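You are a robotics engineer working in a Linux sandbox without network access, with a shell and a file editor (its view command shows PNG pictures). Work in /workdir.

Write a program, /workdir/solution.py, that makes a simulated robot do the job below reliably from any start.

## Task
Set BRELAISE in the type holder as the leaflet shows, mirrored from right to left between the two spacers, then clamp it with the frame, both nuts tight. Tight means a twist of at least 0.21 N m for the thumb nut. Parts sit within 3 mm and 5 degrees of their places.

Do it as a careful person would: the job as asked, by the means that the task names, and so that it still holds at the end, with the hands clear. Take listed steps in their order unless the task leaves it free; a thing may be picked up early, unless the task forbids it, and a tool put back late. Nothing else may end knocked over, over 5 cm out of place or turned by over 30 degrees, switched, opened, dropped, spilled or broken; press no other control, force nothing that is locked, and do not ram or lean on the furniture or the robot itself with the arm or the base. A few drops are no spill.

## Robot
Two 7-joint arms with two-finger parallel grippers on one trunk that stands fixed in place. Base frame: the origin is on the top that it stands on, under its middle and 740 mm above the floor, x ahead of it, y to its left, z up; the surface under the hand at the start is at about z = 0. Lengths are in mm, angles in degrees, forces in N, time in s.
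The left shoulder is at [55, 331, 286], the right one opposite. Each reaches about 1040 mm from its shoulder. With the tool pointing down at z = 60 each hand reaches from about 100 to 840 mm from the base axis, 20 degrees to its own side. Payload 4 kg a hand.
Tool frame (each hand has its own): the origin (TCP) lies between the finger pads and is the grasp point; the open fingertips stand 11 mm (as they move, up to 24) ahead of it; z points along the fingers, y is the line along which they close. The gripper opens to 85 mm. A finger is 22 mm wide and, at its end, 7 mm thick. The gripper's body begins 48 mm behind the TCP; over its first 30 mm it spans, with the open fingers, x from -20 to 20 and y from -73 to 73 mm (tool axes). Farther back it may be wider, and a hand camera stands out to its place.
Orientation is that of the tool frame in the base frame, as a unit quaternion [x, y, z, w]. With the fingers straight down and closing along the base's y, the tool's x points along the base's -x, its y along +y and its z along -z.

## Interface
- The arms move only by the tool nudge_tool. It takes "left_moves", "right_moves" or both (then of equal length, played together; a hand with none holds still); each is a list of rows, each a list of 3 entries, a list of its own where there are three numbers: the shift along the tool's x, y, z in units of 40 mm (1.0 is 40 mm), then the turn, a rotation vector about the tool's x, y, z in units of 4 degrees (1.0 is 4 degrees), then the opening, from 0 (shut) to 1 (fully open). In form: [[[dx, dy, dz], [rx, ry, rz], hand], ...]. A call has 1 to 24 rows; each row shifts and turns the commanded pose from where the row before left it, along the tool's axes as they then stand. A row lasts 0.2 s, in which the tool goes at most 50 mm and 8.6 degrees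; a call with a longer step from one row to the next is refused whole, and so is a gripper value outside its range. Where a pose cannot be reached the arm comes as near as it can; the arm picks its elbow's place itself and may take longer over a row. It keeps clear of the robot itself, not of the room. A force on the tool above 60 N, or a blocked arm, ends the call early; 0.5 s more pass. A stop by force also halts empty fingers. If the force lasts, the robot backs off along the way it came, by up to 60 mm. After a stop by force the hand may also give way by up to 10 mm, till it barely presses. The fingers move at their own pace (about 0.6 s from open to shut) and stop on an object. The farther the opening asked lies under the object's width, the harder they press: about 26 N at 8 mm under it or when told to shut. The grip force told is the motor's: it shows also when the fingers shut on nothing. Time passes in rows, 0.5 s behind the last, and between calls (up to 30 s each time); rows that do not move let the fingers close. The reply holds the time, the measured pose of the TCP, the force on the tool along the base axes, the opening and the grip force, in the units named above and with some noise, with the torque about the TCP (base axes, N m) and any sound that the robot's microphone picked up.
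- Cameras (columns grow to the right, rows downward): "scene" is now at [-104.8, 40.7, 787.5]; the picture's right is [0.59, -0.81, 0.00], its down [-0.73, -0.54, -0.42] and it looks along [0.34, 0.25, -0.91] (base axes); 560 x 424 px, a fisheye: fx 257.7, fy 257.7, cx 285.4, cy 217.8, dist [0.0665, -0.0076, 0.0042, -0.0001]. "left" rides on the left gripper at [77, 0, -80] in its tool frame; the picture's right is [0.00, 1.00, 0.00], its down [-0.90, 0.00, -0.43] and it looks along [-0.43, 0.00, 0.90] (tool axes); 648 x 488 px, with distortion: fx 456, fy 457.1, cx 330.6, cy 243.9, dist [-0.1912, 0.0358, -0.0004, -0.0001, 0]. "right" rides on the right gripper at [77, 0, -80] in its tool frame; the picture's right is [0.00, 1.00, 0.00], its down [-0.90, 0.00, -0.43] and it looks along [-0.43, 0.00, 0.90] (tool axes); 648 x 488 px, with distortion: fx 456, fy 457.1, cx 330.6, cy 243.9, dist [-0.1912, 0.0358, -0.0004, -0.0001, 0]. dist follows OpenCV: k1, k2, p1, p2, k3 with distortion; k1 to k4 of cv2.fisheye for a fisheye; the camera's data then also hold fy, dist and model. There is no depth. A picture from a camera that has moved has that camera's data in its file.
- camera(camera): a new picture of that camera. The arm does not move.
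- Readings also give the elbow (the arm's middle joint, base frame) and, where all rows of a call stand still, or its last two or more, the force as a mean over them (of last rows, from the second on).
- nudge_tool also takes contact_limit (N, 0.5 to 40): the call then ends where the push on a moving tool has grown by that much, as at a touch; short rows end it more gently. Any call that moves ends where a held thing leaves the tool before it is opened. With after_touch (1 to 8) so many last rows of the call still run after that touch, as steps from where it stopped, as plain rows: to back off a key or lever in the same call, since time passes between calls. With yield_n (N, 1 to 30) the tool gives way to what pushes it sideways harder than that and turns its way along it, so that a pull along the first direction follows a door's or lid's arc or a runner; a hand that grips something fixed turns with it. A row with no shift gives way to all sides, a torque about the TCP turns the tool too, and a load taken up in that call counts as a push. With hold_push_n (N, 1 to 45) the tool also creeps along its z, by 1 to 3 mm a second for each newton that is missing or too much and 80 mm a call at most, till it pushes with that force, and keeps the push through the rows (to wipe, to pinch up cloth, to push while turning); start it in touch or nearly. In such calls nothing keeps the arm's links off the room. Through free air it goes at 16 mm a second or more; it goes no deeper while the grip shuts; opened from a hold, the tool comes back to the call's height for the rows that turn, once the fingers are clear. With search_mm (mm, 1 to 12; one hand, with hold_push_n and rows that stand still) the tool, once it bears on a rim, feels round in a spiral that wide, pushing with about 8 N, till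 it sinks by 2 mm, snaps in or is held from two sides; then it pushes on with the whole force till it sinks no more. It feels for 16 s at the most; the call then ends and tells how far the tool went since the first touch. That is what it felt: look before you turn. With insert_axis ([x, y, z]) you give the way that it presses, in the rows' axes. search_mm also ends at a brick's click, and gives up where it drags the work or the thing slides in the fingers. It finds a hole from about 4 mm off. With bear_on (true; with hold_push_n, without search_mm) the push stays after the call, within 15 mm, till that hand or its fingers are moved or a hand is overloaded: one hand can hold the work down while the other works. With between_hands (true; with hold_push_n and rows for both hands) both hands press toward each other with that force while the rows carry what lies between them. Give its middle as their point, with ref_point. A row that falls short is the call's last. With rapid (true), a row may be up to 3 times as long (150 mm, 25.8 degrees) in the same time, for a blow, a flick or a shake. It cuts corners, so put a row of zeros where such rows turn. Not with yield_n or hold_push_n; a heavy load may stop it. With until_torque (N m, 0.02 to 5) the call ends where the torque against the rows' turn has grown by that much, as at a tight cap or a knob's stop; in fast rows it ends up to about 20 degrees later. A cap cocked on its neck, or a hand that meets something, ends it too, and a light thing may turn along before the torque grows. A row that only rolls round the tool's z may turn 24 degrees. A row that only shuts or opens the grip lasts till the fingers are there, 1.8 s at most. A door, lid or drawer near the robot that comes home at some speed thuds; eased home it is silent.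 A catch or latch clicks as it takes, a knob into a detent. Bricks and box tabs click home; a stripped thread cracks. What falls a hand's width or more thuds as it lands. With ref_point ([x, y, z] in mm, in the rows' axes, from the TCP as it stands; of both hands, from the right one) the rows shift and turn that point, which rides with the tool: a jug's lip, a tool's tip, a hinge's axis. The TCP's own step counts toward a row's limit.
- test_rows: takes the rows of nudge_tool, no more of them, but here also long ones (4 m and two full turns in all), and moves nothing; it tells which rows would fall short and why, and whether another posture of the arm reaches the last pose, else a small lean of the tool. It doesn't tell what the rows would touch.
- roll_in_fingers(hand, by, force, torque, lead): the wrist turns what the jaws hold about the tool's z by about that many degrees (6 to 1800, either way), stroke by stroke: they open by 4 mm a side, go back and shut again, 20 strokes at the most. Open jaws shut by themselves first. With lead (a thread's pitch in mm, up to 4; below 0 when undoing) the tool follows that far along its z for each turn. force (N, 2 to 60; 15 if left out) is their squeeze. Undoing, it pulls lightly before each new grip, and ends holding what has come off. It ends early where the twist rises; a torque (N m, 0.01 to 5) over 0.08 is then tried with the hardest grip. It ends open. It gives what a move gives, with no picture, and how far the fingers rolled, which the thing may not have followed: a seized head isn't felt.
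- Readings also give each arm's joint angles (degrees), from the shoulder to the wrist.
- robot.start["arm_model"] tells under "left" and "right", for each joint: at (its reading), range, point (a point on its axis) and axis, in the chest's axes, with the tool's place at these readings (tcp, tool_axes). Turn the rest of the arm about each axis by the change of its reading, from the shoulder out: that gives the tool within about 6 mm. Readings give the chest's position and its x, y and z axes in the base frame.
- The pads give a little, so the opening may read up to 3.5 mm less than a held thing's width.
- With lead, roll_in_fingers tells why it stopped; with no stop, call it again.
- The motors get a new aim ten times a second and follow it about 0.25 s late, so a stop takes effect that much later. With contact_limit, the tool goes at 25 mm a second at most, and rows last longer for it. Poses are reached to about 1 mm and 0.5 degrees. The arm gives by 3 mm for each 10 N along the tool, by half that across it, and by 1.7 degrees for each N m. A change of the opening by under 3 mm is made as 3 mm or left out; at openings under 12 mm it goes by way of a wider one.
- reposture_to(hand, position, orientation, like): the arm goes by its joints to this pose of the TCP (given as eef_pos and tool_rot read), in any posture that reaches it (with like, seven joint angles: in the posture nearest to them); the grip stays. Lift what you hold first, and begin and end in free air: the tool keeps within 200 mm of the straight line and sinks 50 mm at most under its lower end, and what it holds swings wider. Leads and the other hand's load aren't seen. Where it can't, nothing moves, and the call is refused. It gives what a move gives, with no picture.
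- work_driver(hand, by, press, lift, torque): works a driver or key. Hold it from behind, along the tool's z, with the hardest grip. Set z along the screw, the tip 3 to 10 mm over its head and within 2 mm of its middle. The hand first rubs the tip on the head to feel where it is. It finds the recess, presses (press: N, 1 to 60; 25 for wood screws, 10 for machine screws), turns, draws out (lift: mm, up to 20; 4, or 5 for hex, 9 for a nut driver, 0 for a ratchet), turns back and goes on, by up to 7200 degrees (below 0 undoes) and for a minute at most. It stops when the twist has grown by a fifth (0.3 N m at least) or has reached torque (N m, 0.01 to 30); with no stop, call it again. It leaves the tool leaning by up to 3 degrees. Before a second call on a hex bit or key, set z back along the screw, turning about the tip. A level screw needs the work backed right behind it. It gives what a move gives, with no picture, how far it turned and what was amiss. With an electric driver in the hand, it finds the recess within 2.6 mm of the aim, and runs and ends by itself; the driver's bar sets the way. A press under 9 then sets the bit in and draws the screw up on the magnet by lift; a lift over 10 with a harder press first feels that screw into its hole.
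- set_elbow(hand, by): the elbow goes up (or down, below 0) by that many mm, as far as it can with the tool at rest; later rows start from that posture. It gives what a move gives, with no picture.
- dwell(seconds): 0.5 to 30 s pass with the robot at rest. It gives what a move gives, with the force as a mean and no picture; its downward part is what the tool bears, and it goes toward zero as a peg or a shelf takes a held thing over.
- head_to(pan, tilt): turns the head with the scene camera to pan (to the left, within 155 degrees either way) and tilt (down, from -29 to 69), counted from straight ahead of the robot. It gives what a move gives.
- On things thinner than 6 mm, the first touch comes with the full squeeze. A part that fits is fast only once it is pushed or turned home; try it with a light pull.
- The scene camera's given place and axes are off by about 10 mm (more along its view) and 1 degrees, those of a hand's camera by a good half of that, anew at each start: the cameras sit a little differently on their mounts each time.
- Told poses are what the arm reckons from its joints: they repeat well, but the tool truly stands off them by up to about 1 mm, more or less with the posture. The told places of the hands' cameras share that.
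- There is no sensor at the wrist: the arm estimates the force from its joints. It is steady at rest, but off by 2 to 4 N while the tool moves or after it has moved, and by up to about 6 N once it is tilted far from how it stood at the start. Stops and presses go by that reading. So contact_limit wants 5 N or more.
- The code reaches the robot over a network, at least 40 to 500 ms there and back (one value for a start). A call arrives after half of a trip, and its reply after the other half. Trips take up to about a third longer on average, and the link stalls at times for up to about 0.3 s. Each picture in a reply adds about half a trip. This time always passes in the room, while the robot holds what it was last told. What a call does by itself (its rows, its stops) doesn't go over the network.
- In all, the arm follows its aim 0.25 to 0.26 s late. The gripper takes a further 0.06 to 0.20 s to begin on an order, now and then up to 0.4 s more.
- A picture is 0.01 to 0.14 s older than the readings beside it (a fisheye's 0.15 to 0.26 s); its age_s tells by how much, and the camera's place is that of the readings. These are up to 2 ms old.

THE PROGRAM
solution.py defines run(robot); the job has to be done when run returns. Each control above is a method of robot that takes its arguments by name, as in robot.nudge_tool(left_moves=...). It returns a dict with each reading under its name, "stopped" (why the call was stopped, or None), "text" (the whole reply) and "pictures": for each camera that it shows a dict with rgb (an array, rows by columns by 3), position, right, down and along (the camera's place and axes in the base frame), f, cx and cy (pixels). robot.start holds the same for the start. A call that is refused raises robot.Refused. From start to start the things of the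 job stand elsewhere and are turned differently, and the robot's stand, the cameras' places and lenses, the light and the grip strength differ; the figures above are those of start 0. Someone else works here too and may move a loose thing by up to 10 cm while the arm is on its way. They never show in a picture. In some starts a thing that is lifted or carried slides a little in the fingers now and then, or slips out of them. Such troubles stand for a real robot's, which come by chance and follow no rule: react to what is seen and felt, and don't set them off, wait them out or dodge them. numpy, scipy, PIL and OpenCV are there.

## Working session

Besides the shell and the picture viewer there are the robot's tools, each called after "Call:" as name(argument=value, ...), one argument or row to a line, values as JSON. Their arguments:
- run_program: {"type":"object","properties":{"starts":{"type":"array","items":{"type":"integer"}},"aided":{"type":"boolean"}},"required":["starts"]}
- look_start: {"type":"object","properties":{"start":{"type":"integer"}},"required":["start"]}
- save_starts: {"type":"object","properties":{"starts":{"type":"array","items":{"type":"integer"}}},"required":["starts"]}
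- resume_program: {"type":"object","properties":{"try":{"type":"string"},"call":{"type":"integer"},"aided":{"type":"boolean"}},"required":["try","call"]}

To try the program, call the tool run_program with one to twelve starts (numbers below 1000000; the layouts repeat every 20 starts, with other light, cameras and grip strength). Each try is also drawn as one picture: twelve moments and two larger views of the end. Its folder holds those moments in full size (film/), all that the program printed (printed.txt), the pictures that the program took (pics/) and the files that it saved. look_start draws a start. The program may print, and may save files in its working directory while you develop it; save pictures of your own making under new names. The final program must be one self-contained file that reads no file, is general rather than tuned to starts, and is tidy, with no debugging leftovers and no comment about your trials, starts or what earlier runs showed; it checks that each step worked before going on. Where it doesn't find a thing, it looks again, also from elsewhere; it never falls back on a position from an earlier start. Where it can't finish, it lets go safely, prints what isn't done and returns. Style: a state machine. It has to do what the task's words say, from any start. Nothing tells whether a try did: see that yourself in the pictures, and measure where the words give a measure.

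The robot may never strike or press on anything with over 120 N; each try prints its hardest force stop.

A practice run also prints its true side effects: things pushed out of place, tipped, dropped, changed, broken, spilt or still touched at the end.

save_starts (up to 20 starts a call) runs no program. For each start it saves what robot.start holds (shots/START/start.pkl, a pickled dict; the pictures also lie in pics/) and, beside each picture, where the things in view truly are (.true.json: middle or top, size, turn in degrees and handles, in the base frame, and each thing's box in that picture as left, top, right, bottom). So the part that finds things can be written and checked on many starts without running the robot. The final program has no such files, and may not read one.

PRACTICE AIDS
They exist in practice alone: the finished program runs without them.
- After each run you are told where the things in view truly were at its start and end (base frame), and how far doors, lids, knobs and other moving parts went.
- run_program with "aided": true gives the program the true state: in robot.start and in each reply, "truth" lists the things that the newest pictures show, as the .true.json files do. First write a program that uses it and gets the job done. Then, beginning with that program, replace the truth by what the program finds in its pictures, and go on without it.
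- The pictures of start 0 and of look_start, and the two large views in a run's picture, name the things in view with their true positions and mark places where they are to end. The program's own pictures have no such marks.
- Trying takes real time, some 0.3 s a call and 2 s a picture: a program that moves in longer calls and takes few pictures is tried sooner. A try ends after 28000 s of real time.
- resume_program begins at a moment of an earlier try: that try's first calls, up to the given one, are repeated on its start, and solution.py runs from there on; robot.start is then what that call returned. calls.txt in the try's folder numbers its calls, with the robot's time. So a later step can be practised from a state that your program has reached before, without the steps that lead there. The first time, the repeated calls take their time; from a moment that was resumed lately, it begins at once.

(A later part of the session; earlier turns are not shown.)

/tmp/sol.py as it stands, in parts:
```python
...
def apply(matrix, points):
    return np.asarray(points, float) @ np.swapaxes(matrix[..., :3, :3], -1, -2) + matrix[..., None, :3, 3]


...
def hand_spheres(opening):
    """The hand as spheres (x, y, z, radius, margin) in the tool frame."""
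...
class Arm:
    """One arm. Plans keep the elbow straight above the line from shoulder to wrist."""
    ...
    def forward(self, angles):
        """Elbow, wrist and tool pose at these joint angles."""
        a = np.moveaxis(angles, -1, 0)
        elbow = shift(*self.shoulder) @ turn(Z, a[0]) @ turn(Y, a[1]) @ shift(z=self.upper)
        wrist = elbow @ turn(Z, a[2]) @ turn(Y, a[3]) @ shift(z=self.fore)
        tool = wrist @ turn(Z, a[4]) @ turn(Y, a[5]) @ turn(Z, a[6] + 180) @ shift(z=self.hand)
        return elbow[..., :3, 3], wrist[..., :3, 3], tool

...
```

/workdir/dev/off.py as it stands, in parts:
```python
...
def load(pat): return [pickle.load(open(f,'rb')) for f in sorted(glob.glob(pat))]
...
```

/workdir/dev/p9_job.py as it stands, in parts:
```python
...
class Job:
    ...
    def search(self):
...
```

```bash
cd /workdir; cat > /tmp/rp2.py <<'E'
import re,glob,numpy as np
pat=re.compile(r"#(\d+) t(\d+) (\w+) ([lr]) (\d+) (.*?)\[([-\d., e]+)\] F \[([-\d., e]+)\] w ([\d.]+) J \[([-\d, ]+)\](.*)")
n_all=0
for f in sorted(glob.glob('runs/02[1-6]_*/log.txt')):
    last={}
    for l in open(f):
        m=pat.search(l)
        if not m: continue
        n,t,c,h=m[1],int(m[2]),m[3],m[4]
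        p=np.array(eval('['+m[7]+']')); J=np.array(eval('['+m[10]+']'))
        if c=='roll':
            n_all+=1
            p0,J0=last[h]
            if np.abs(J-J0)[:6].max()>12 or abs(J[6])>150: print(f[5:-8],n,h,p,J0,J,m[11][:150])
        last[h]=(p,J)
print(n_all)
E
python /tmp/rp2.py; grep -h -B2 -A6 ' roll ' runs/026_start1*/log.txt | head -40 | cut -c1-330
```

```text
021_start44 414 l [ 171.4 -235.    65.7] [  83   49    9   76   -8   54 -111] [ 67  51 -20  76  18  55   0]   ['fingers rolled: 850.0', 'strokes: 6']
021_start44 421 l [ 171.3 -235.2   62.2] [  84   49   10   76   -9   54 -110] [ 68  52 -20  75  18  55   0]   ['fingers rolled: 850.0', 'strokes: 6']
021_start44 428 l [ 170.7 -234.9   62.8] [  84   50   11   76  -10   54 -109] [ 73  50 -11  75  10  55 -35]  STOP the twist at the wrist rose to the torque asked for ['fingers rolled: 70.0', 'strokes: 4', 'stopped: the twist at the wrist rose to the torque a
021_start44 572 r [194.5 -23.8  64.4] [ 58  28 -10 125  11  26  66] [  95   32   41  127  -40   33 -140]   ['fingers rolled: 980.0', 'strokes: 6']
021_start45 450 l [ 223.6 -289.8   64.2] [ 76  57   3  57  -3  64 -69] [ 59  65 -43  55  41  73 156]   ['fingers rolled: 970.0', 'strokes: 6']
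021_start45 458 l [ 224.3 -289.3   62. ] [ 75  58   1  57  -1  64 -71] [ 67  59 -18  56  17  66  31]   ['fingers rolled: 884.0', 'strokes: 7']
021_start45 465 l [ 223.8 -289.7   62.1] [ 76  58   5  57  -5  64 -69] [ 62  62 -32  56  30  68  93]  STOP the twist at the wrist rose to the torque asked for ['fingers rolled: 319.0', 'strokes: 8', 'stopped: the twist at the wrist rose to the torque 
021_start45 475 l [ 223.8 -289.8   61.5] [ 75  58   0  56   0  64 -71] [ 64  60 -26  57  25  66  61]   ['fingers rolled: 673.0', 'strokes: 8']
021_start45 489 l [ 224.4 -291.5   62.3] [ 77  58   5  57  -5  64 -69] [ 58  65 -45  56  42  72 175]   ['fingers rolled: 612.0', 'strokes: 7']
021_start45 497 l [ 223.7 -290.4   62.8] [ 68  59 -16  57  15  65 -80] [ 58  65 -45  56  43  72 167]   ['fingers rolled: 801.0', 'strokes: 6']
021_start45 532 r [234.1 -77.7  67.4] [ 53  25  -2 131   2  23  73] [  92   32   51  132  -47   35 -124]   ['fingers rolled: 432.0', 'strokes: 3']
021_start45 541 r [233.7 -78.1  63.4] [ 52  25  -2 131   2  22  74] [  95   35   55  133  -52   37 -167]   ['fingers rolled: 1020.0', 'strokes: 6']
021_start45 551 r [234.  -78.3  61.6] [ 54  26  -1 131   1  22  74] [ 78  28  30 132 -32  26 -72]  STOP it turns too hard, or the strokes slip, at about 0.25 N m ['fingers rolled: 684.0', 'strokes: 6', 'stopped: it turns too hard, or the strokes sl
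021_start45 561 r [233.7 -78.   63.2] [ 53  26  -2 131   2  22  74] [ 89  31  46 132 -45  32 -84]  STOP the twist at the wrist rose to the torque asked for ['fingers rolled: 342.0', 'strokes: 5', 'stopped: the twist at the wrist rose to the torque 
021_start45 571 r [233.9 -78.3  63.4] [ 53  26  -2 131   2  22  74] [  90   32   48  132  -47   33 -135]   ['fingers rolled: 605.0', 'strokes: 7']
021_start45 579 r [233.9 -78.2  63.5] [ 54  26  -1 131   2  22  74] [ 83  29  38 132 -39  29 -64]  STOP the twist at the wrist rose to the torque asked for ['fingers rolled: 358.0', 'strokes: 4', 'stopped: the twist at the wrist rose to the torque 
021_start45 589 r [233.6 -77.7  62.6] [ 53  26  -2 131   3  22  73] [ 92  33  50 132 -49  34 -85]  STOP the twist at the wrist rose to the torque asked for ['fingers rolled: 208.0', 'strokes: 4', 'stopped: the twist at the wrist rose to the torque 
021_start46 547 l [ 208.8 -295.5   65.6] [ 78  58   3  56  -3  65 -89] [ 67  60 -23  55  22  67  36]   ['fingers rolled: 860.0', 'strokes: 6']
021_start46 554 l [ 209.  -295.3   61.4] [ 78  58   5  57  -5  64 -88] [ 67  61 -23  55  21  67  37]   ['fingers rolled: 860.0', 'strokes: 6']
021_start46 623 l [209.3 -83.8  66.9] [ 70  35   0 106   0  38 -69] [ 34  53 -59 104  54  56 134]   ['fingers rolled: 432.0', 'strokes: 3']
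021_start46 634 l [209.1 -83.9  62.7] [ 70  36   0 106   0  37 -70] [ 33  55 -62 105  59  59 158]   ['fingers rolled: 1000.0', 'strokes: 6']
021_start46 642 l [208.2 -83.4  59.8] [ 58  38 -17 106  17  38 -86] [ 38  49 -52 105  50  52  91]  STOP it turns too hard, or the strokes slip, at about 0.32 N m ['fingers rolled: 706.0', 'strokes: 6', 'stopped: it turns too hard, or the strokes sl
021_start46 652 l [208.6 -82.9  60.8] [ 70  36   0 106   0  36 -70] [ 60  38 -15 105  15  38 -17]   ['fingers rolled: 275.0', 'strokes: 8']
021_start49 346 l [ 238.1 -245.    68. ] [ 72  52   0  69   0  58 -75] [ 51  62 -49  68  46  68 148]   ['fingers rolled: 432.0', 'strokes: 3']
021_start49 355 l [ 237.5 -244.3   63. ] [ 73  52   1  69  -1  58 -75] [ 51  63 -50  67  47  69 165]   ['fingers rolled: 990.0', 'strokes: 6']
021_start49 363 l [ 237.6 -244.6   59.9] [ 64  54 -18  68  17  59 -87] [ 51  63 -50  68  47  68 165]   ['fingers rolled: 810.0', 'strokes: 6']
021_start49 371 l [ 238.2 -244.6   62.7] [ 64  54 -18  68  17  59 -88] [ 51  62 -49  67  45  68 165]   ['fingers rolled: 990.0', 'strokes: 6']
021_start49 379 l [ 237.6 -244.6   61.6] [ 64  54 -18  68  17  59 -87] [ 50  63 -51  68  48  69 117]  STOP the twist at the wrist rose to the torque asked for ['fingers rolled: 371.0', 'strokes: 4', 'stopped: the twist at the wrist rose to the torque 
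021_start49 389 l [ 238.  -244.9   63.5] [ 73  52   0  69   0  57 -75] [ 61  55 -23  69  22  59  40]  STOP the twist at the wrist rose to the torque asked for ['fingers rolled: 654.0', 'strokes: 8', 'stopped: the twist at the wrist rose to the torque 
021_start49 550 l [225.5 -32.1  66.2] [ 65  32   0 113   0  34 -68] [ 26  50 -61 113  56  53 130]   ['fingers rolled: 432.0', 'strokes: 3']
021_start49 561 l [225.1 -33.1  62. ] [ 65  32   0 113   0  33 -69] [ 25  55 -66 112  61  58 164]   ['fingers rolled: 1010.0', 'strokes: 6']
021_start49 569 l [225.3 -32.5  60.2] [ 54  34 -15 113  15  34 -83] [ 28  50 -58 112  56  52 110]  STOP it turns too hard, or the strokes slip, at about 0.28 N m ['fingers rolled: 759.0', 'strokes: 6', 'stopped: it turns too hard, or the strokes sl
021_start49 579 l [225.9 -34.4  64.2] [ 65  33   0 114   0  32 -69] [ 25  54 -65 112  60  57 165]   ['fingers rolled: 830.0', 'strokes: 5']
021_start49 589 l [225.3 -32.2  64. ] [ 65  33   0 114   0  32 -69] [ 26  52 -63 112  58  55 137]  STOP it turns too hard, or the strokes slip, at about 0.34 N m ['fingers rolled: 611.0', 'strokes: 6', 'stopped: it turns too hard, or the strokes sl
021_start49 599 l [224.6 -32.1  64.6] [ 65  33   0 114   0  32 -69] [ 31  44 -50 113  48  45  92]  STOP the twist at the wrist rose to the torque asked for ['fingers rolled: 888.0', 'strokes: 7', 'stopped: the twist at the wrist rose to the torque 
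021_start49 609 l [ 237.7 -244.8   61.1] [ 73  52   0  69   0  57 -76] [ 59  56 -28  69  27  60  59]   ['fingers rolled: 693.0', 'strokes: 6']
021_start49 618 l [ 236.8 -245.4   63. ] [ 72  52   0  69   0  58 -75] [ 58  56 -29  69  28  61  63]   ['fingers rolled: 699.0', 'strokes: 8']
021_start49 627 l [ 237.3 -244.9   62.4] [ 73  53   0  68   0  58 -75] [ 58  57 -31  68  29  61  63]   ['fingers rolled: 519.0', 'strokes: 9']
021_start49 636 l [ 237.9 -244.5   62.6] [ 72  53   0  68   0  58 -75] [ 57  56 -31  69  30  61  64]   ['fingers rolled: 520.0', 'strokes: 8']
021_start49 645 l [ 237.4 -245.1   63.1] [ 72  52   0  69   0  57 -75] [ 57  57 -33  68  32  63  55]  STOP the twist at the wrist rose to the torque asked for ['fingers rolled: 141.0', 'strokes: 4', 'stopped: the twist at the wrist rose to the torque 
021_start49 654 l [ 238.3 -244.6   62.7] [ 72  52   0  69   0  57 -75] [ 51  63 -49  67  46  69 165]   ['fingers rolled: 810.0', 'strokes: 5']
021_start49 662 l [ 238.4 -245.4   61.6] [ 64  54 -18  68  17  59 -87] [ 72  53   0  69   0  57 -60]  STOP the twist at the wrist rose to the torque asked for ['fingers rolled: 734.0', 'strokes: 8', 'stopped: the twist at the wrist rose to the torque 
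021_start49 669 l [ 238.  -245.1   62.5] [ 74  52   4  69  -3  58 -73] [ 61  55 -25  68  24  60  45]  STOP the twist at the wrist rose to the torque asked for ['fingers rolled: 677.0', 'strokes: 7', 'stopped: the twist at the wrist rose to the torque 
021_start51 460 l [190.3 -77.7  67.3] [ 72  34   0 108   0  36 -68] [ 35  52 -60 107  56  56 133]   ['fingers rolled: 432.0', 'strokes: 3']
021_start51 469 l [190.3 -78.2  63.1] [ 72  35   0 108   0  36 -67] [ 33  55 -64 107  59  58 160]   ['fingers rolled: 1000.0', 'strokes: 6']
021_start51 479 l [190.9 -78.3  61.6] [ 71  35  -1 108   1  35 -68] [ 40  47 -49 107  47  49  89]  STOP the twist at the wrist rose to the torque asked for ['fingers rolled: 781.0', 'strokes: 6', 'stopped: the twist at the wrist rose to the torque 
021_start51 586 r [207.  133.4  64.6] [ 62  41 -16  96  15  44  60] [  93   43   34   98  -32   48 -148]   ['fingers rolled: 970.0', 'strokes: 6']
021_start55 510 l [ 241.3 -141.6   66.8] [ 69  42   0  92   0  45 -68] [ 38  56 -56  91  52  61 143]   ['fingers rolled: 432.0', 'strokes: 3']
021_start55 519 l [ 241.2 -141.7   63.1] [ 68  42   0  92   0  45 -68] [ 38  58 -58  91  54  62 159]   ['fingers rolled: 990.0', 'strokes: 6']
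021_start55 527 l [ 241.4 -141.8   60. ] [ 56  44 -20  92  19  47 -84] [ 41  53 -48  91  46  57  95]  STOP the twist at the wrist rose to the torque asked for ['fingers rolled: 772.0', 'strokes: 6', 'stopped: the twist at the wrist rose to the torque 
021_start55 556 l [243.7  70.2  66.4] [ 55  26   0 128   0  25 -69] [ 12  44 -62 127  59  46 120]   ['fingers rolled: 432.0', 'strokes: 3']
021_start55 565 l [243.8  70.7  61.7] [ 54  26   0 129   1  24 -70] [  9  50 -69 128  65  52 163]   ['fingers rolled: 1020.0', 'strokes: 6']
021_start55 573 l [243.8  70.5  60.7] [ 46  27 -10 128  12  24 -81] [ 24  34 -40 128  43  32  38]  STOP the twist at the wrist rose to the torque asked for ['fingers rolled: 691.0', 'strokes: 6', 'stopped: the twist at the wrist rose to the torque 
021_start57 600 l [ 369.7 -181.7   67.4] [ 68  52  19  70 -17  59   8] [ 51  53 -14  69  14  58  59]   ['fingers rolled: 432.0', 'strokes: 4']
021_start57 608 l [ 369.3 -182.    63. ] [ 67  52  18  70 -17  58 -66] [ 37  62 -48  68  45  67 164]   ['fingers rolled: 990.0', 'strokes: 6']
021_start57 670 l [ 158.2 -200.2   67.4] [ 79  45   0  84   0  50 -68] [ 51  59 -55  83  51  64 145]   ['fingers rolled: 432.0', 'strokes: 3']
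021_start57 679 l [ 158.1 -200.2   64.7] [ 79  45   0  84   0  49 -69] [ 51  59 -56  83  53  65 162]   ['fingers rolled: 990.0', 'strokes: 6']
021_start57 687 l [ 158.8 -200.5   61.6] [ 67  48 -20  84  20  51 -84] [ 53  56 -49  84  47  60 118]  STOP it turns too hard, or the strokes slip, at about 0.22 N m ['fingers rolled: 721.0', 'strokes: 6', 'stopped: it turns too hard, or the strokes sl
021_start57 704 l [ 157.8 -199.9   63. ] [ 80  45   2  85  -2  48 -67] [ 61  50 -32  84  31  53  49]  STOP the twist at the wrist rose to the torque asked for ['fingers rolled: 283.0', 'strokes: 6', 'stopped: the twist at the wrist rose to the torque 
021_start57 714 l [ 369.2 -181.8   63.3] [ 58  52   0  70  -1  57 -77] [ 48  54 -22  70  21  59  33]  STOP the twist at the wrist rose to the torque asked for ['fingers rolled: 474.0', 'strokes: 5', 'stopped: the twist at the wrist rose to the torque 
022_start61 424 l [ 235.1 -295.2   68. ] [ 74  58   0  54   0  66 -78] [ 58  65 -43  53  40  72 153]   ['fingers rolled: 432.0', 'strokes: 3']
022_start61 433 l [ 234.8 -294.8   64.1] [ 74  59   0  54   0  66 -78] [ 58  66 -44  54  41  72 161]   ['fingers rolled: 980.0', 'strokes: 6']
022_start61 441 l [ 234.7 -294.3   62.5] [ 74  59   0  54   0  66 -79] [ 68  60 -15  53  15  67  24]  STOP the twist at the wrist rose to the torque asked for ['fingers rolled: 812.0', 'strokes: 7', 'stopped: the twist at the wrist rose to the torque 
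022_start61 471 r [216.7 -84.   66.2] [ 56  24  -1 133   2  21  80] [  93   31   49  134  -47   32 -118]   ['fingers rolled: 432.0', 'strokes: 3']
022_start61 480 r [217.4 -83.5  64.8] [ 55  24  -2 133   1  22  80] [  92   31   48  135  -47   32 -146]   ['fingers rolled: 1000.0', 'strokes: 6']
022_start61 488 r [217.2 -83.1  62. ] [ 66  25  11 133 -13  22  97] [ 86  29  39 134 -41  28 -79]  STOP the twist at the wrist rose to the torque asked for ['fingers rolled: 747.0', 'strokes: 6', 'stopped: the twist at the wrist rose to the torque 
022_start62 404 l [ 192.8 -289.1   66.4] [  80   56    7   60   -6   63 -106] [ 69  58 -19  59  17  64  11]   ['fingers rolled: 850.0', 'strokes: 6']
022_start62 411 l [ 192.6 -288.9   61.8] [  81   56    8   60   -8   63 -104] [ 69  58 -19  59  17  64  10]   ['fingers rolled: 850.0', 'strokes: 6']
022_start62 418 l [ 192.9 -289.4   61.2] [  81   56    9   60   -8   63 -104] [ 72  58 -12  59  11  63 -18]  STOP it turns too hard, or the strokes slip, at about 0.38 N m ['fingers rolled: 243.0', 'strokes: 6', 'stopped: it turns too hard, or the strokes sl
022_start62 456 l [186.3 -77.2  68. ] [ 72  34   0 108   0  36 -74] [ 36  52 -59 107  55  56 128]   ['fingers rolled: 432.0', 'strokes: 3']
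022_start62 465 l [186.2 -76.2  63.9] [ 72  35   0 109   0  35 -73] [ 34  55 -64 108  60  59 162]   ['fingers rolled: 1010.0', 'strokes: 6']
022_start62 473 l [186.9 -77.1  61.2] [ 62  36 -14 108  14  36 -88] [ 43  45 -45 107  44  46  63]  STOP it turns too hard, or the strokes slip, at about 0.26 N m ['fingers rolled: 700.0', 'strokes: 6', 'stopped: it turns too hard, or the strokes sl
022_start62 483 l [187.6 -76.1  63.3] [ 72  35   0 109   0  35 -74] [  36   99 -116  107   91  117  175]   ['fingers rolled: 651.0', 'strokes: 6']
022_start62 500 l [186.7 -77.   63.8] [ 71  35  -1 109   1  35 -75] [ 40  47 -50 108  49  48  95]   ['fingers rolled: 539.0', 'strokes: 8']
022_start63 406 l [193.7 -81.8  67.8] [ 72  35   0 107   0  36 -71] [ 35  52 -59 106  55  56 130]   ['fingers rolled: 432.0', 'strokes: 3']
022_start63 415 l [193.9 -81.8  64.8] [ 72  35   0 107   0  36 -70] [ 33  56 -64 106  60  59 166]   ['fingers rolled: 1010.0', 'strokes: 6']
022_start63 425 l [193.7 -81.7  64.3] [ 72  35   0 107   0  36 -71] [ 35  53 -61 106  57  57 154]   ['fingers rolled: 816.0', 'strokes: 6']
022_start63 433 l [193.6 -81.7  67.1] [ 59  37 -18 107  18  37 -88] [ 42  44 -45 106  43  46  67]  STOP it turns too hard, or the strokes slip, at about 0.36 N m ['fingers rolled: 888.0', 'strokes: 7', 'stopped: it turns too hard, or the strokes sl
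022_start63 443 l [193.2 -81.3  66. ] [ 71  36   0 107   0  36 -72] [ 38  48 -53 106  50  51 107]   ['fingers rolled: 584.0', 'strokes: 7']
022_start63 453 l [192.9 -81.9  63.2] [ 72  36   0 107   0  36 -71] [ 50  40 -32 107  32  41  27]  STOP the twist at the wrist rose to the torque asked for ['fingers rolled: 297.0', 'strokes: 4', 'stopped: the twist at the wrist rose to the torque 
022_start63 462 l [193.5 -82.2  64.3] [ 71  36   0 107   0  36 -71] [ 38  49 -53 106  51  51 100]  STOP the twist at the wrist rose to the torque asked for ['fingers rolled: 365.0', 'strokes: 4', 'stopped: the twist at the wrist rose to the torque 
022_start63 508 r [195.4 130.8  65. ] [71 39 -2 98  2 42 73] [ 86  41  20  98 -19  44 -96]   ['fingers rolled: 910.0', 'strokes: 6']
022_start63 532 r [195.1 130.8  62.5] [ 65  41 -12  98  12  42  65] [ 80  40  11  98 -11  41 -33]  STOP it turns too hard, or the strokes slip, at about 0.36 N m ['fingers rolled: 288.0', 'strokes: 4', 'stopped: it turns too hard, or the strokes sl
< truncated lines 84-455 >
...182.7   64.3] [ 24  28   0 124   0  27  69] [  67   41   61  126  -55   44 -173]   ['fingers rolled: 1020.0', 'strokes: 6']
026_start117 326 r [ 369.7 -182.7   61.6] [ 35  29  13 125 -14  27  84] [ 49  31  32 125 -33  31 -78]   ['fingers rolled: 903.0', 'strokes: 7']
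026_start117 336 r [ 369.7 -182.5   65. ] [ 23  29  -1 124   2  26  67] [  62   36   51  126  -47   39 -137]   ['fingers rolled: 856.0', 'strokes: 6']
026_start117 344 r [ 369.8 -183.3   65.4] [ 24  29   0 124   0  26  69] [  57   33   44  126  -43   35 -115]   ['fingers rolled: 831.0', 'strokes: 6']
026_start117 354 r [ 369.6 -182.4   64.9] [ 23  29  -1 124   1  26  68] [  68   42   62  126  -54   46 -172]   ['fingers rolled: 840.0', 'strokes: 5']
026_start117 364 r [ 370.9 -183.3   64.3] [ 24  29   0 124   0  26  69] [  72   50   74  125  -61   57 -175]   ['fingers rolled: 660.0', 'strokes: 7']
026_start117 374 r [ 370.1 -182.7   61.3] [ 24  29  -1 124   0  26  69] [ 35  29  14 125 -14  27  26]  STOP the twist at the wrist rose to the torque asked for ['fingers rolled: 58.0', 'strokes: 4', 'stopped: the twist at the wrist rose to the torque a
026_start117 381 r [ 371.9 -183.8   65.9] [ 26  29   1 124  -1  26  70] [  76   72   97  126  -71   84 -175]   ['fingers rolled: 540.0', 'strokes: 8']
026_start117 418 l [ 157.3 -200.5   67.3] [ 71  46 -13  84  12  50 -79] [ 50  60 -57  84  53  65 144]   ['fingers rolled: 432.0', 'strokes: 3']
026_start117 427 l [ 156.8 -200.8   63.3] [ 79  45   0  84   0  49 -69] [ 51  60 -56  84  53  65 162]   ['fingers rolled: 990.0', 'strokes: 6']
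026_start117 435 l [ 156.5 -198.5   61. ] [ 68  47 -19  84  18  50 -83] [ 51  59 -56  84  52  64 162]   ['fingers rolled: 990.0', 'strokes: 6']
026_start117 443 l [ 157.5 -199.7   63.1] [ 68  48 -19  84  18  50 -83] [ 56  53 -41  84  39  56  41]  STOP the twist at the wrist rose to the torque asked for ['fingers rolled: 380.0', 'strokes: 4', 'stopped: the twist at the wrist rose to the torque 
026_start117 452 l [ 157.2 -199.6   63.1] [ 79  46   0  84   0  49 -69] [ 50  60 -57  84  52  65 161]   ['fingers rolled: 810.0', 'strokes: 5']
026_start117 460 l [ 157.3 -199.8   62.5] [ 68  48 -19  84  19  51 -84] [ 60  51 -35  84  34  54  53]   ['fingers rolled: 749.0', 'strokes: 6']
026_start117 469 l [ 157.5 -199.6   62.5] [ 79  46   0  84   0  49 -68] [ 61  50 -32  84  31  54  50]   ['fingers rolled: 554.0', 'strokes: 6']
026_start117 478 l [ 157.3 -199.7   62.7] [ 79  45   0  85   0  48 -69] [ 64  49 -27  84  26  52  28]  STOP the twist at the wrist rose to the torque asked for ['fingers rolled: 292.0', 'strokes: 4', 'stopped: the twist at the wrist rose to the torque 
026_start117 485 l [ 368.8 -183.8   62.7] [ 62  52   6  70  -6  57 -74] [ 38  61 -47  69  45  66 163]   ['fingers rolled: 810.0', 'strokes: 6']
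026_start117 493 l [ 369.1 -184.3   63.1] [ 58  52   0  70   0  57 -78] [ 37  62 -48  68  45  67 163]   ['fingers rolled: 990.0', 'strokes: 7']
026_start117 501 l [ 369.  -184.    62.5] [ 49  54 -18  69  17  58 -89] [ 37  62 -48  68  45  67 162]   ['fingers rolled: 810.0', 'strokes: 5']
026_start117 509 l [ 368.3 -183.3   62.6] [ 58  52   0  70   0  57 -78] [ 44  56 -31  69  29  61  72]   ['fingers rolled: 698.0', 'strokes: 6']
026_start117 519 l [ 368.6 -183.2   62. ] [ 59  52   0  70   0  57 -78] [ 48  55 -22  69  21  59  23]  STOP the twist at the wrist rose to the torque asked for ['fingers rolled: 283.0', 'strokes: 4', 'stopped: the twist at the wrist rose to the torque 
026_start62 402 l [ 192.9 -289.2   65.5] [  80   56    7   60   -6   63 -105] [ 68  59 -21  58  19  65  19]   ['fingers rolled: 860.0', 'strokes: 6']
026_start62 409 l [ 192.8 -288.8   63.5] [  81   56    8   60   -8   63 -104] [ 69  58 -18  59  17  64  11]   ['fingers rolled: 850.0', 'strokes: 6']
026_start62 416 l [ 192.7 -288.8   61. ] [  81   57    9   60   -8   63 -104] [ 73  57 -11  60  11  62 -18]   ['fingers rolled: 509.0', 'strokes: 7']
026_start62 437 l [ 192.7 -290.5   62.4] [  82   57   11   60  -10   63 -103] [ 68  59 -23  58  22  65  35]   ['fingers rolled: 500.0', 'strokes: 7']
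026_start62 490 r [186.8 -76.8  66.7] [ 61  23  -2 135   3  20  70] [ 100   30   49  136  -47   31 -127]   ['fingers rolled: 432.0', 'strokes: 3']
026_start62 499 r [186.7 -77.3  64.6] [ 60  24  -3 134   3  21  70] [  95   29   43  136  -44   29 -137]   ['fingers rolled: 980.0', 'strokes: 6']
026_start62 507 r [186.7 -76.7  62.5] [ 61  24  -2 135   2  20  71] [  92   28   39  136  -42   27 -101]  STOP it turns too hard, or the strokes slip, at about 0.22 N m ['fingers rolled: 721.0', 'strokes: 6', 'stopped: it turns too hard, or the strokes sl
026_start62 517 r [186.7 -77.   64. ] [ 61  25  -2 135   2  19  71] [ 76  24  16 135 -18  21 -41]  STOP the twist at the wrist rose to the torque asked for ['fingers rolled: 711.0', 'strokes: 6', 'stopped: the twist at the wrist rose to the torque 
026_start62 524 r [187.3 -77.   66. ] [ 57  25  -7 135   9  19  64] [ 102   32   53  136  -50   33 -171]   ['fingers rolled: 821.0', 'strokes: 7']
026_start62 539 r [186.6 -77.5  68.1] [ 57  25  -7 135  10  20  61] [  97   28   43  136  -40   28 -117]  STOP the twist at the wrist rose to the torque asked for ['fingers rolled: 782.0', 'strokes: 8', 'stopped: the twist at the wrist rose to the torque 
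026_start63 295 l [194.  -81.6  66.3] [ 72  35   0 107   0  36 -71] [ 35  52 -59 106  55  56 131]   ['fingers rolled: 432.0', 'strokes: 3']
026_start63 304 l [193.9 -82.4  64.4] [ 71  35   0 107   0  37 -72] [ 33  56 -64 106  60  60 166]   ['fingers rolled: 1010.0', 'strokes: 6']
026_start63 314 l [194.  -81.9  62.6] [ 70  35  -1 107   1  36 -72] [ 38  50 -54 106  52  52 112]  STOP it turns too hard, or the strokes slip, at about 0.34 N m ['fingers rolled: 759.0', 'strokes: 6', 'stopped: it turns too hard, or the strokes sl
026_start63 324 l [194.7 -82.5  65.8] [ 71  36   0 107   0  36 -72] [ 33  55 -64 106  59  59 165]   ['fingers rolled: 830.0', 'strokes: 5']
026_start63 334 l [193.8 -81.8  67.2] [ 71  36   0 107   0  35 -72] [ 33  55 -64 106  58  59 165]   ['fingers rolled: 1010.0', 'strokes: 6']
026_start63 344 l [193.6 -81.7  66.1] [ 71  36   0 107   0  36 -72] [ 33  56 -65 106  59  60 165]   ['fingers rolled: 830.0', 'strokes: 5']
026_start63 354 l [193.5 -82.1  64.6] [ 71  36   0 107   0  36 -72] [ 59  37 -18 106  18  38  -6]   ['fingers rolled: 684.0', 'strokes: 9']
026_start63 419 r [196.  130.3  63.8] [71 39 -2 98  2 42 74] [ 86  41  20  98 -19  43 -96]   ['fingers rolled: 910.0', 'strokes: 6']
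026_start63 428 r [195.6 131.1  62.1] [71 40 -2 98  3 42 73] [ 85  41  19  98 -19  43 -96]   ['fingers rolled: 910.0', 'strokes: 6']
026_start63 437 r [195.2 130.7  62. ] [71 40 -2 98  2 41 73] [ 86  41  19  99 -19  43 -95]   ['fingers rolled: 730.0', 'strokes: 5']
026_start63 446 r [195.2 130.9  62.8] [71 40 -3 98  2 41 73] [ 85  40  18  99 -18  42 -96]   ['fingers rolled: 730.0', 'strokes: 5']
026_start63 455 r [194.9 129.9  61.7] [71 40 -3 98  3 41 73] [ 85  40  18  99 -18  42 -96]   ['fingers rolled: 730.0', 'strokes: 5']
026_start63 471 r [194.7 130.5  61.8] [ 61  42 -18  97  17  43  60] [ 73  40   0  98   0  41 -31]  STOP the twist at the wrist rose to the torque asked for ['fingers rolled: 638.0', 'strokes: 6', 'stopped: the twist at the wrist rose to the torque 
026_start63 479 r [194.2 -81.1  65.8] [ 59  25  -2 135   2  20  71] [  95   29   45  136  -45   29 -137]   ['fingers rolled: 980.0', 'strokes: 6']
026_start63 487 r [194.  -81.4  65.1] [ 61  24   0 135   0  19  72] [  94   28   43  136  -43   28 -138]   ['fingers rolled: 800.0', 'strokes: 5']
026_start63 495 r [194.1 -81.   65.7] [ 59  25  -1 135   2  20  71] [  95   29   45  136  -44   29 -137]   ['fingers rolled: 800.0', 'strokes: 5']
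026_start63 503 r [194.1 -81.   65.8] [ 60  24   0 135   0  19  72] [  96   29   47  136  -45   30 -136]   ['fingers rolled: 800.0', 'strokes: 5']
026_start63 511 r [193.8 -81.   64.2] [ 61  24   0 135   0  19  72] [ 74  24  16 135 -20  21 -43]   ['fingers rolled: 496.0', 'strokes: 8']
026_start72 371 r [247.2 237.6  66.8] [70 52 -2 69  1 58 69] [  89   55   37   71  -34   63 -158]   ['fingers rolled: 432.0', 'strokes: 3']
026_start72 380 r [247.  236.5  64.4] [70 52 -1 70  1 57 70] [  87   54   33   72  -32   61 -167]   ['fingers rolled: 980.0', 'strokes: 6']
026_start72 388 r [246.4 238.5  63.4] [70 52 -1 70  1 57 70] [  88   55   34   71  -31   61 -168]   ['fingers rolled: 980.0', 'strokes: 6']
026_start72 396 r [247.2 237.9  64.3] [70 52 -1 70  1 57 70] [  87   55   33   71  -31   62 -168]   ['fingers rolled: 801.0', 'strokes: 7']
026_start72 404 r [247.  238.2  63.3] [71 52  0 70  0 57 71] [  88   55   35   71  -32   62 -166]   ['fingers rolled: 680.0', 'strokes: 6']
026_start72 412 r [247.2 237.5  63.7] [71 52 -1 70  1 57 70] [  88   55   34   71  -31   62 -168]   ['fingers rolled: 800.0', 'strokes: 5']
026_start72 420 r [246.5 237.5  64.2] [70 52 -1 70  1 57 70] [ 78  52  14  71 -14  57 -84]   ['fingers rolled: 586.0', 'strokes: 6']
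026_start72 429 r [247.  236.6  62.4] [70 52 -2 70  2 57 70] [ 77  52  12  70 -11  57   8]  STOP the twist at the wrist rose to the torque asked for ['fingers rolled: 58.0', 'strokes: 4', 'stopped: the twist at the wrist rose to the torque a
026_start72 436 r [247.4 236.7  64.1] [69 52 -4 70  4 57 68] [ 77  52  12  70 -12  58 -50]  STOP the twist at the wrist rose to the torque asked for ['fingers rolled: 454.0', 'strokes: 6', 'stopped: the twist at the wrist rose to the torque 
026_start72 460 r [277.3  27.4  68. ] [ 66  34  11 110 -10  36  79] [  93   43   53  111  -47   49 -138]   ['fingers rolled: 432.0', 'strokes: 3']
026_start72 469 r [277.1  27.1  63.9] [ 57  34  -1 110   1  35  68] [  91   42   49  112  -44   46 -169]   ['fingers rolled: 1000.0', 'strokes: 6']
026_start72 479 r [277.  27.  63.] [ 57  34  -1 110   0  34  68] [  83   38   36  111  -34   41 -106]  STOP it turns too hard, or the strokes slip, at about 0.29 N m ['fingers rolled: 724.0', 'strokes: 6', 'stopped: it turns too hard, or the strokes sl
026_start72 489 r [276.5  27.7  64.5] [ 56  35  -2 110   2  35  67] [ 73  35  21 111 -20  36 -78]   ['fingers rolled: 529.0', 'strokes: 7']
026_start72 497 r [277.2  27.4  63.3] [ 46  36 -18 110  18  36  51] [  90   41   47  112  -43   44 -171]   ['fingers rolled: 821.0', 'strokes: 7']
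026_start72 507 r [277.   27.2  66.2] [ 56  34  -2 110   2  34  67] [  90   41   48  112  -44   46 -168]   ['fingers rolled: 820.0', 'strokes: 5']
026_start72 523 r [277.4  27.1  62.6] [ 46  36 -17 110  17  36  53] [  95   46   57  111  -51   52 -175]   ['fingers rolled: 461.0', 'strokes: 8']
026_start72 531 r [277.2  27.5  64.5] [ 67  35  12 111 -13  35  81] [ 56  35  -3 110   2  35   7]  STOP the twist at the wrist rose to the torque asked for ['fingers rolled: 812.0', 'strokes: 8', 'stopped: the twist at the wrist rose to the torque 
026_start72 546 r [247.3 237.3  62.5] [70 52 -2 70  2 57 69] [  88   55   34   71  -31   62 -168]   ['fingers rolled: 800.0', 'strokes: 6']
026_start72 554 r [248.3 237.3  62.9] [70 52 -1 70  1 57 70] [  88   55   33   72  -31   61 -167]   ['fingers rolled: 800.0', 'strokes: 5']
026_start72 562 r [247.  238.2  64.1] [70 52 -1 70  1 57 70] [  88   55   34   72  -31   61 -166]   ['fingers rolled: 980.0', 'strokes: 6']
026_start72 570 r [247.4 236.8  63.7] [71 52  0 70  1 57 70] [  89   55   35   72  -32   61 -166]   ['fingers rolled: 800.0', 'strokes: 5']
026_start72 578 r [247.  236.6  62.6] [70 52 -1 70  1 57 69] [ 82  53  21  70 -20  59 -23]  STOP the twist at the wrist rose to the torque asked for ['fingers rolled: 70.0', 'strokes: 4', 'stopped: the twist at the wrist rose to the torque a
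774
1078 #316 t652 nudge l 3  [193.4, -289.2, 71.8] F [-0.7, 2.5, 2.2] w 28.0 J [78, 56, 0, 59, 0, 64, -93]  
1081 #317 t653 nudge l 2  [193.4, -289.6, 68.8] F [-0.6, 1.7, 2.5] w 28.0 J [78, 56, 0, 59, 0, 63, -93]  
1144 #318 t686 roll l 0 {'by': 432, 'force': 15, 'torque': 0.4, 'lead': 1.0} [193.9, -289.7, 68.4] F [1.3, 2.0, -1.2] w 42.0 J [72, 57, -12, 59, 11, 63, -28]  ['fingers rolled: 432.0', 'strokes: 4']
1145 #319 t687 nudge l 3  [193.8, -289.7, 68.4] F [1.4, 1.8, -1.3] w 45.1 J [72, 57, -12, 59, 11, 63, -28]  
1146 #320 t689 nudge l 4  [194.1, -289.4, 122.8] F [0.3, 2.3, -1.2] w 45.1 J [72, 53, -12, 56, 10, 70, -27]  
1146 == CHECK step 12 @320
1147 #321 camera left
1152    holder [ 191.44 -183.99] -88.21 d [0.57 0.92 0.24]  loose n?PT h6
1152    mounted nut [-0.2 -0.5  5.9  0.   0.   0. ]
--
1173 #324 t699 nudge l 3  [194.0, -289.1, 87.9] F [0.9, 0.8, 1.2] w 42.0 J [79, 55, 3, 58, -3, 66, -92]  
1174 #325 t701 nudge l 5 {'contact_limit': 10} [194.3, -288.7, 65.5] F [1.2, 0.7, 1.4] w 42.0 J [79, 56, 3, 60, -3, 63, -92]  
1298 #326 t762 roll l 0 {'by': 1440, 'force': 15, 'torque': 0.4, 'lead': 1.0} [193.7, -289.4, 64.1] F [0.4, 2.6, 0.4] w 41.6 J [69, 58, -20, 58, 19, 65, 15]  ['fingers rolled: 840.0', 'strokes: 6']
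1300 #327 t764 nudge l 3  [193.7, -289.3, 64.0] F [0.4, 2.4, 0.3] w 44.4 J [69, 59, -20, 58, 19, 65, 15]  
1301 #328 t765 nudge l 4  [193.0, -288.4, 119.3] F [-1.5, 2.2, -0.1] w 44.4 J [69, 55, -20, 56, 18, 71, 16]  
1301 == CHOOSE step 12 @328
1301 == TIGHTEN step 12 @328
1304 #329 t770 nudge l 21  [193.1, -289.3, 117.7] F [-1.8, 4.2, -1.7] w 41.6 J [81, 53, 9, 57, -8, 69, -104]  
1305 #330 camera left
--
1308 #331 t773 nudge l 3  [193.2, -289.0, 85.9] F [-4.1, 2.9, -1.4] w 41.6 J [81, 55, 9, 59, -8, 65, -104]  
1309 #332 t775 nudge l 5 {'contact_limit': 10} [193.6, -289.2, 63.8] F [-3.2, 2.0, -1.9] w 41.6 J [81, 56, 8, 60, -8, 63, -104]  
1436 #333 t837 roll l 0 {'by': 1440, 'force': 15, 'torque': 0.4, 'lead': 1.0} [193.8, -289.7, 61.7] F [0.1, 3.7, 0.3] w 42.0 J [69, 59, -20, 59, 19, 64, 19]  ['fingers rolled: 860.0', 'strokes: 6']
1437 #334 t838 nudge l 3  [193.8, -289.7, 61.7] F [0.1, 3.6, 0.4] w 45.1 J [69, 59, -20, 59, 19, 64, 19]  
1438 #335 t839 nudge l 4  [193.5, -289.3, 117.1] F [-0.5, 3.0, -1.2] w 45.1 J [69, 55, -21, 56, 18, 70, 20]  
1438 == CHOOSE step 12 @335
1438 == TIGHTEN step 12 @335
1442 #336 t844 nudge l 22  [193.7, -289.8, 116.8] F [-1.8, 0.6, 0.0] w 42.0 J [81, 53, 9, 56, -8, 70, -104]  
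1442 #337 camera left
--
1448 #338 t848 nudge l 3  [193.7, -289.4, 83.3] F [-0.2, 2.4, -0.7] w 42.0 J [81, 55, 9, 59, -8, 65, -104]  
1449 #339 t850 nudge l 5 {'contact_limit': 10} [194.1, -289.9, 61.0] F [-1.4, 2.0, 0.3] w 42.0 J [81, 57, 9, 60, -8, 63, -104]  
1603 #340 t918 roll l 0 {'by': 1440, 'force': 60, 'torque': 0.4, 'lead': 1.0} [193.6, -289.6, 60.9] F [-1.5, 2.4, -1.8] w 41.6 J [81, 57, 9, 59, -9, 63, -101]  ['fingers rolled: 603.0', 'strokes: 6']
1605 #341 t919 nudge l 3  [193.7, -289.6, 60.9] F [-1.5, 2.3, -1.8] w 44.8 J [81, 57, 9, 59, -9, 63, -101]  
1606 #342 t920 nudge l 4  [193.6, -289.4, 116.1] F [-1.7, 2.6, -1.5] w 44.4 J [81, 53, 10, 56, -9, 70, -101]  
1606 == CHOOSE step 12 @342
1606 == TIGHTEN step 12 @342
1607 #343 t922 nudge l 1  [193.6, -289.1, 117.4] F [-1.6, 3.2, -1.7] w 41.6 J [82, 53, 10, 56, -9, 70, -103]  
1608 #344 camera left
--
```

```bash
cd /workdir/dev; sed -n 1,40p ld.py | cut -c1-200; cat t_route.py | head -20 | cut -c1-200; cat build.sh
```

```text
"""offline loader for dbg pickles"""
import sys, glob, pickle, os
import numpy as np, cv2
_src=''.join(open('/workdir/dev/'+f).read()+'\n' for f in os.environ.get('PARTS','p0_head.py p1_geom.py p2_arm.py p3_cam.py p4_things.py p5_see.py p6_bench.py p7_plan.py').split())
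exec(compile(_src,'parts','exec'))
np.set_printoptions(suppress=True,linewidth=200,precision=2)
def rundir(s):
    for pre in ('008','009','010'):
        d='/workdir/runs/%s_start%d'%(pre,s)
        if os.path.isdir(d): return d
def loadp(f):
    p=pickle.load(open(f,'rb')); p['rgb']=cv2.imdecode(p['rgb'],1); p['file']=f; p['cam']=f[:-4].split('_')[-1]; return p
def pics(d):
    if isinstance(d,int): d=rundir(d)
    return [loadp(f) for f in sorted(glob.glob(d+'/p[0-9]*.pkl'))]
def truth(ps,s=None):
    out=[]
    L=[t for p in ps for t in (p.get('truth') or [])]
    if s is not None: L+=[t for f in glob.glob('/workdir/shots/%d/pics/*.true.json'%s) for t in _tj(f)]
    for t in L:
        if not any(o['name']==t['name'] and norm(np.array(o['centre'])-t['centre'])<6 for o in out): out.append(t)
    return out
def _tj(f):
    import json
    j=json.load(open(f)); return j if isinstance(j,list) else j.get('things',[])
def mkview(p,ps=None):
    if p['cam']=='scene': return View(p,told_pose(p))
    h=p['cam']; told,mount,cal=(ps[-1] if ps else p)['extra'][h]
    c=HandCamera.__new__(HandCamera); c.told,c.mount,c.calibrated=told,mount,cal
    first=[q for q in (ps or [p]) if q['cam']==h][:2]; c.white=table_colour(first[0]['rgb'][60:300,160:480].reshape(-1,3))
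    if not cal and ps:
        c.calibrate([(q,q['reading'][h+'_gripper_width']) for q in first]); ps[-1]['extra'][h]=(told,c.mount,c.calibrated)
    r=p['reading']; T=pose(Rotation.from_quat(r[h+'_tool_rot']).as_matrix(),r[h+'_eef_pos'])
    return c.view(p,T,r[h+'_gripper_width'])
def save(f,im): cv2.imwrite(f,np.ascontiguousarray(im[...,::-1]) if im.ndim==3 else im)
def tile(ims,cols):
    h=max(i.shape[0] for i in ims); w=max(i.shape[1] for i in ims); rows=-(-len(ims)//cols)
    o=np.zeros((rows*h,cols*w,3),np.uint8)
    for k,i in enumerate(ims):
        if i.ndim==2: i=np.dstack([i]*3)
from t_plan import *
import re
for d in sorted(glob.glob('../runs/020_start*')):
    run=d.split('/')[-1]
    for f in sorted(glob.glob(d+'/s*_set_down.st')):
        n=int(f.split('/')[-1][1:5]); j=job(run,n,'set_down'); h=j.hands; arm=h.arm
        if not h.held: continue
        ang=arm.inverse(arm.aim)[0]; arm.angles=lambda:ang; arm.pose=lambda:arm.aim; arm.width=lambda:28.
        part=Thing(h.held.shape,arm.aim@h.held.pose); grasp=Grasp(inv(h.held.pose),28,0)
        rests=rests_for(part)
        for rs in ([rests,[turn(Y,90)],[turn(Y,180)]]):
            plan=j.planner.stage(arm,part,grasp,[],rs)
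            if plan and abs(plan[1].pose[2,2]-part.pose[2,2])>.5: break
        if not plan: continue
        landing,goal=plan; tool=h.aloft(arm,raised(landing@grasp.tool,Thing(part.shape,landing))); arm.aim=h.aloft(arm,arm.aim)
        t=time.time()
        try: c=arm.route(arm.inverse(tool)[0],j.bench.boxes(extra=[UNSEEN_PARTS]))
        except Trouble: print(run,n,'none'); continue
        P=arm.forward(np.vstack(arm.path(c)))[2][:,:3,3]
        print(run,n,len(c),'zmax %.0f exc %.0f'%(P[:,2].max(),to_segment(P,P[0],P[-1]).max()),'dJ',np.round(c[-1]-c[0]),'%.1fs'%(time.time()-t))
#!/bin/bash
# build.sh [dbg]
cd /workdir/dev
cat p0_head.py p1_geom.py p2_arm.py p3_cam.py p4_things.py p5_see.py p6_bench.py p7_plan.py p8_hands.py p9_job.py > /tmp/sol.py
if [ "$1" != "" ]; then cat dbg.py dbg2.py >> /tmp/sol.py; [ "$2" != "" ] && cat $2 >> /tmp/sol.py; fi
python -m py_compile /tmp/sol.py && cp /tmp/sol.py ../solution.py && wc -l ../solution.py
```

```bash
cd /workdir/dev; cat > t_sink.py <<'E'
from ld import *
import re
class L: pass
link=L(); link.reading=pickle.load(open('/workdir/shots/0/start.pkl','rb'))
arms={n[0]:Arm(link,n) for n in ('left','right')}
print({k:a.sign for k,a in arms.items()})
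pat=re.compile(r"#(\d+) t(\d+) (\w+) ([lr]) (\d+) (.*?)\[([-\d., e]+)\] F \[([-\d., e]+)\] w ([\d.]+) J \[([-\d, ]+)\](.*)")
def low(arm,A,w):
    e,wr,T=arm.forward(A); s=hand_spheres(round(w,1))
    return np.minimum((apply(T,s[:,:3])[...,2]-s[:,3]).min(-1),np.minimum(e[...,2],wr[...,2])-48)
out=[]; el=[]
for f in sorted(glob.glob('../runs/02[1-6]_*/log.txt')):
    last={}
    for l in open(f):
        m=pat.search(l)
        if not m: continue
        n,t,c,h=m[1],int(m[2]),m[3],m[4]; arm=arms[h]
        p=np.array(eval('['+m[7]+']')); J=np.array(eval('['+m[10]+']'))*arm.sign; w=min(float(m[9]),85)
        if c=='reposture' and h in last:
            p0,J0,c0,t0=last[h]
            lo=low(arm,np.linspace(J0,J,40),w)
            out.append((lo.min(),min(lo[0],lo[-1]),f[8:-8],n,h,int(norm(p-p0)),t-t0,J0.astype(int),J.astype(int)))
        if c=='roll': el.append((arm.forward(J)[0][2],arm.forward(J)[1][2],f[8:-8],n,J.astype(int)))
        last[h]=(p,J,c,t)
print(len(out))
o=[x for x in out if x[0]<x[1]-6 and x[0]<46]; o.sort(key=lambda x:x[0]); print(len(o))
for x in o[:25]: print('%.0f %.0f'%x[:2],*x[2:])
el.sort(key=lambda x:x[0])
for x in el[:12]: print('%.0f %.0f'%x[:2],*x[2:])
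E
python t_sink.py
```

```text
{'l': array([-1.,  1.,  1.,  1.,  1.,  1.,  1.]), 'r': array([ 1.,  1., -1.,  1., -1.,  1., -1.])}
3774
55
5 43 021_start51 543 r 1 5 [  6  73  70  74 -39  63 -69] [  35   52   -1   75   34   62 -120]
22 63 025_start114 135 l 1 4 [  1  78 -71  78  23  58  83] [-27  56  -2  80 -48  69 133]
26 54 023_start84 124 r 1 3 [ 59  52  54  98 -71  54 -89] [  89   39    2   98  -23   29 -124]
29 63 023_start91 374 r 0 4 [ 35  60  71  94 -60  72 -25] [ 70  37   3  95  -2  47 -72]
33 61 024_start97 219 l 0 4 [-46  59 -60  81  53  70  62] [-75  44   0  82   0  53  99]
33 49 025_start104 210 r 0 3 [  -5   65   51   82   -6   58 -102] [  18   52    2   83   38   68 -136]
33 72 023_start80 94 r 0 5 [ 42  68  58  70 -28  43 -55] [  66   54    0   72   46   48 -103]
34 62 026_start117 99 l 0 4 [-38  61 -60  75  53  72  74] [-63  47  -2  76   1  56 108]
36 56 021_start57 67 l 0 4 [-37  62 -59  73  52  72  78] [-61  47  -2  74   2  57 110]
37 62 022_start78 173 r 1 4 [ 47  64  64  72 -57  76 -69] [  72   47    2   73   -2   58 -103]
38 57 025_start114 245 r 0 4 [ 96  64 -48  76   1  56  97] [ 73  56   0  75 -44  67 128]
38 58 021_start55 218 r 91 12 [ 43  32   2 124 -80 -23 -49] [ 70  43   0 105 -68  34 -51]
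39 58 022_start73 455 r 0 3 [ 23  54  47  82 -42  61 -56] [ 47  45   0  83   0  51 -87]
39 53 025_start104 289 r 0 4 [ 95  78 -65  56  16  80  99] [ 74  67  -2  55 -39  86 131]
39 75 022_start70 191 r 36 4 [ 82  45   0 137  65 -57   2] [ 47  24  -1 130  47   4  57]
40 55 025_start104 145 r 0 4 [   1   81   57   55   -6   87 -113] [  21   70   -1   56   42   97 -141]
40 64 026_start106 142 l 1 4 [-46  56 -55  82  48  66 -18] [-73  43   0  84   0  52  16]
40 47 025_start104 201 r 0 3 [ 3 55 34 84  4 56 69] [21 49  0 85 33 63 47]
40 57 022_start70 218 r 88 3 [ 59  37   1 138  33 -39  -4] [ 52  34   0 113  20  10  46]
40 50 023_start80 345 l 125 3 [ 13  28  -2 130 -76   9  14] [ -1  28   2 138 -81 -25  23]
41 60 021_start42 128 l 1 3 [-29  60 -54  72  48  70  51] [-52  48  -2  73   1  58  81]
41 53 024_start101 179 l 0 3 [ -92   71   51   66   -2   71 -106] [ -72   63    2   65   41   80 -133]
41 65 026_start116 256 l 0 4 [-23  58 -58  80  51  69  62] [-50  44  -2  81   1  53  96]
41 61 023_start83 408 r 0 3 [ 27  51  49  89 -43  59 -90] [  55   41    0   90    0   48 -125]
41 62 026_start104 148 r 0 4 [ 94  64 -58  86  14  65 103] [ 63  51   1  84 -34  72 144]
220 365 022_start62 483 [ -36   99 -116  107   91  117  175]
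416 388 026_start117 381 [ 76  72 -97 126  71  84 175]
450 369 022_start76 585 [-56  67 -49  54  46  74 127]
457 365 022_start61 433 [-58  66 -44  54  41  72 161]
464 369 021_start45 450 [-59  65 -43  55  41  73 156]
464 371 021_start45 489 [-58  65 -45  56  42  72 175]
464 371 021_start45 497 [-58  65 -45  56  43  72 167]
464 377 022_start61 424 [-58  65 -43  53  40  72 153]
464 370 022_start76 471 [-58  65 -42  54  40  72 154]
464 368 022_start76 479 [-59  65 -41  54  40  72 155]
464 374 023_start81 408 [-59  65 -42  53  40  73 152]
464 370 023_start81 417 [-59  65 -42  54  40  72 161]
```

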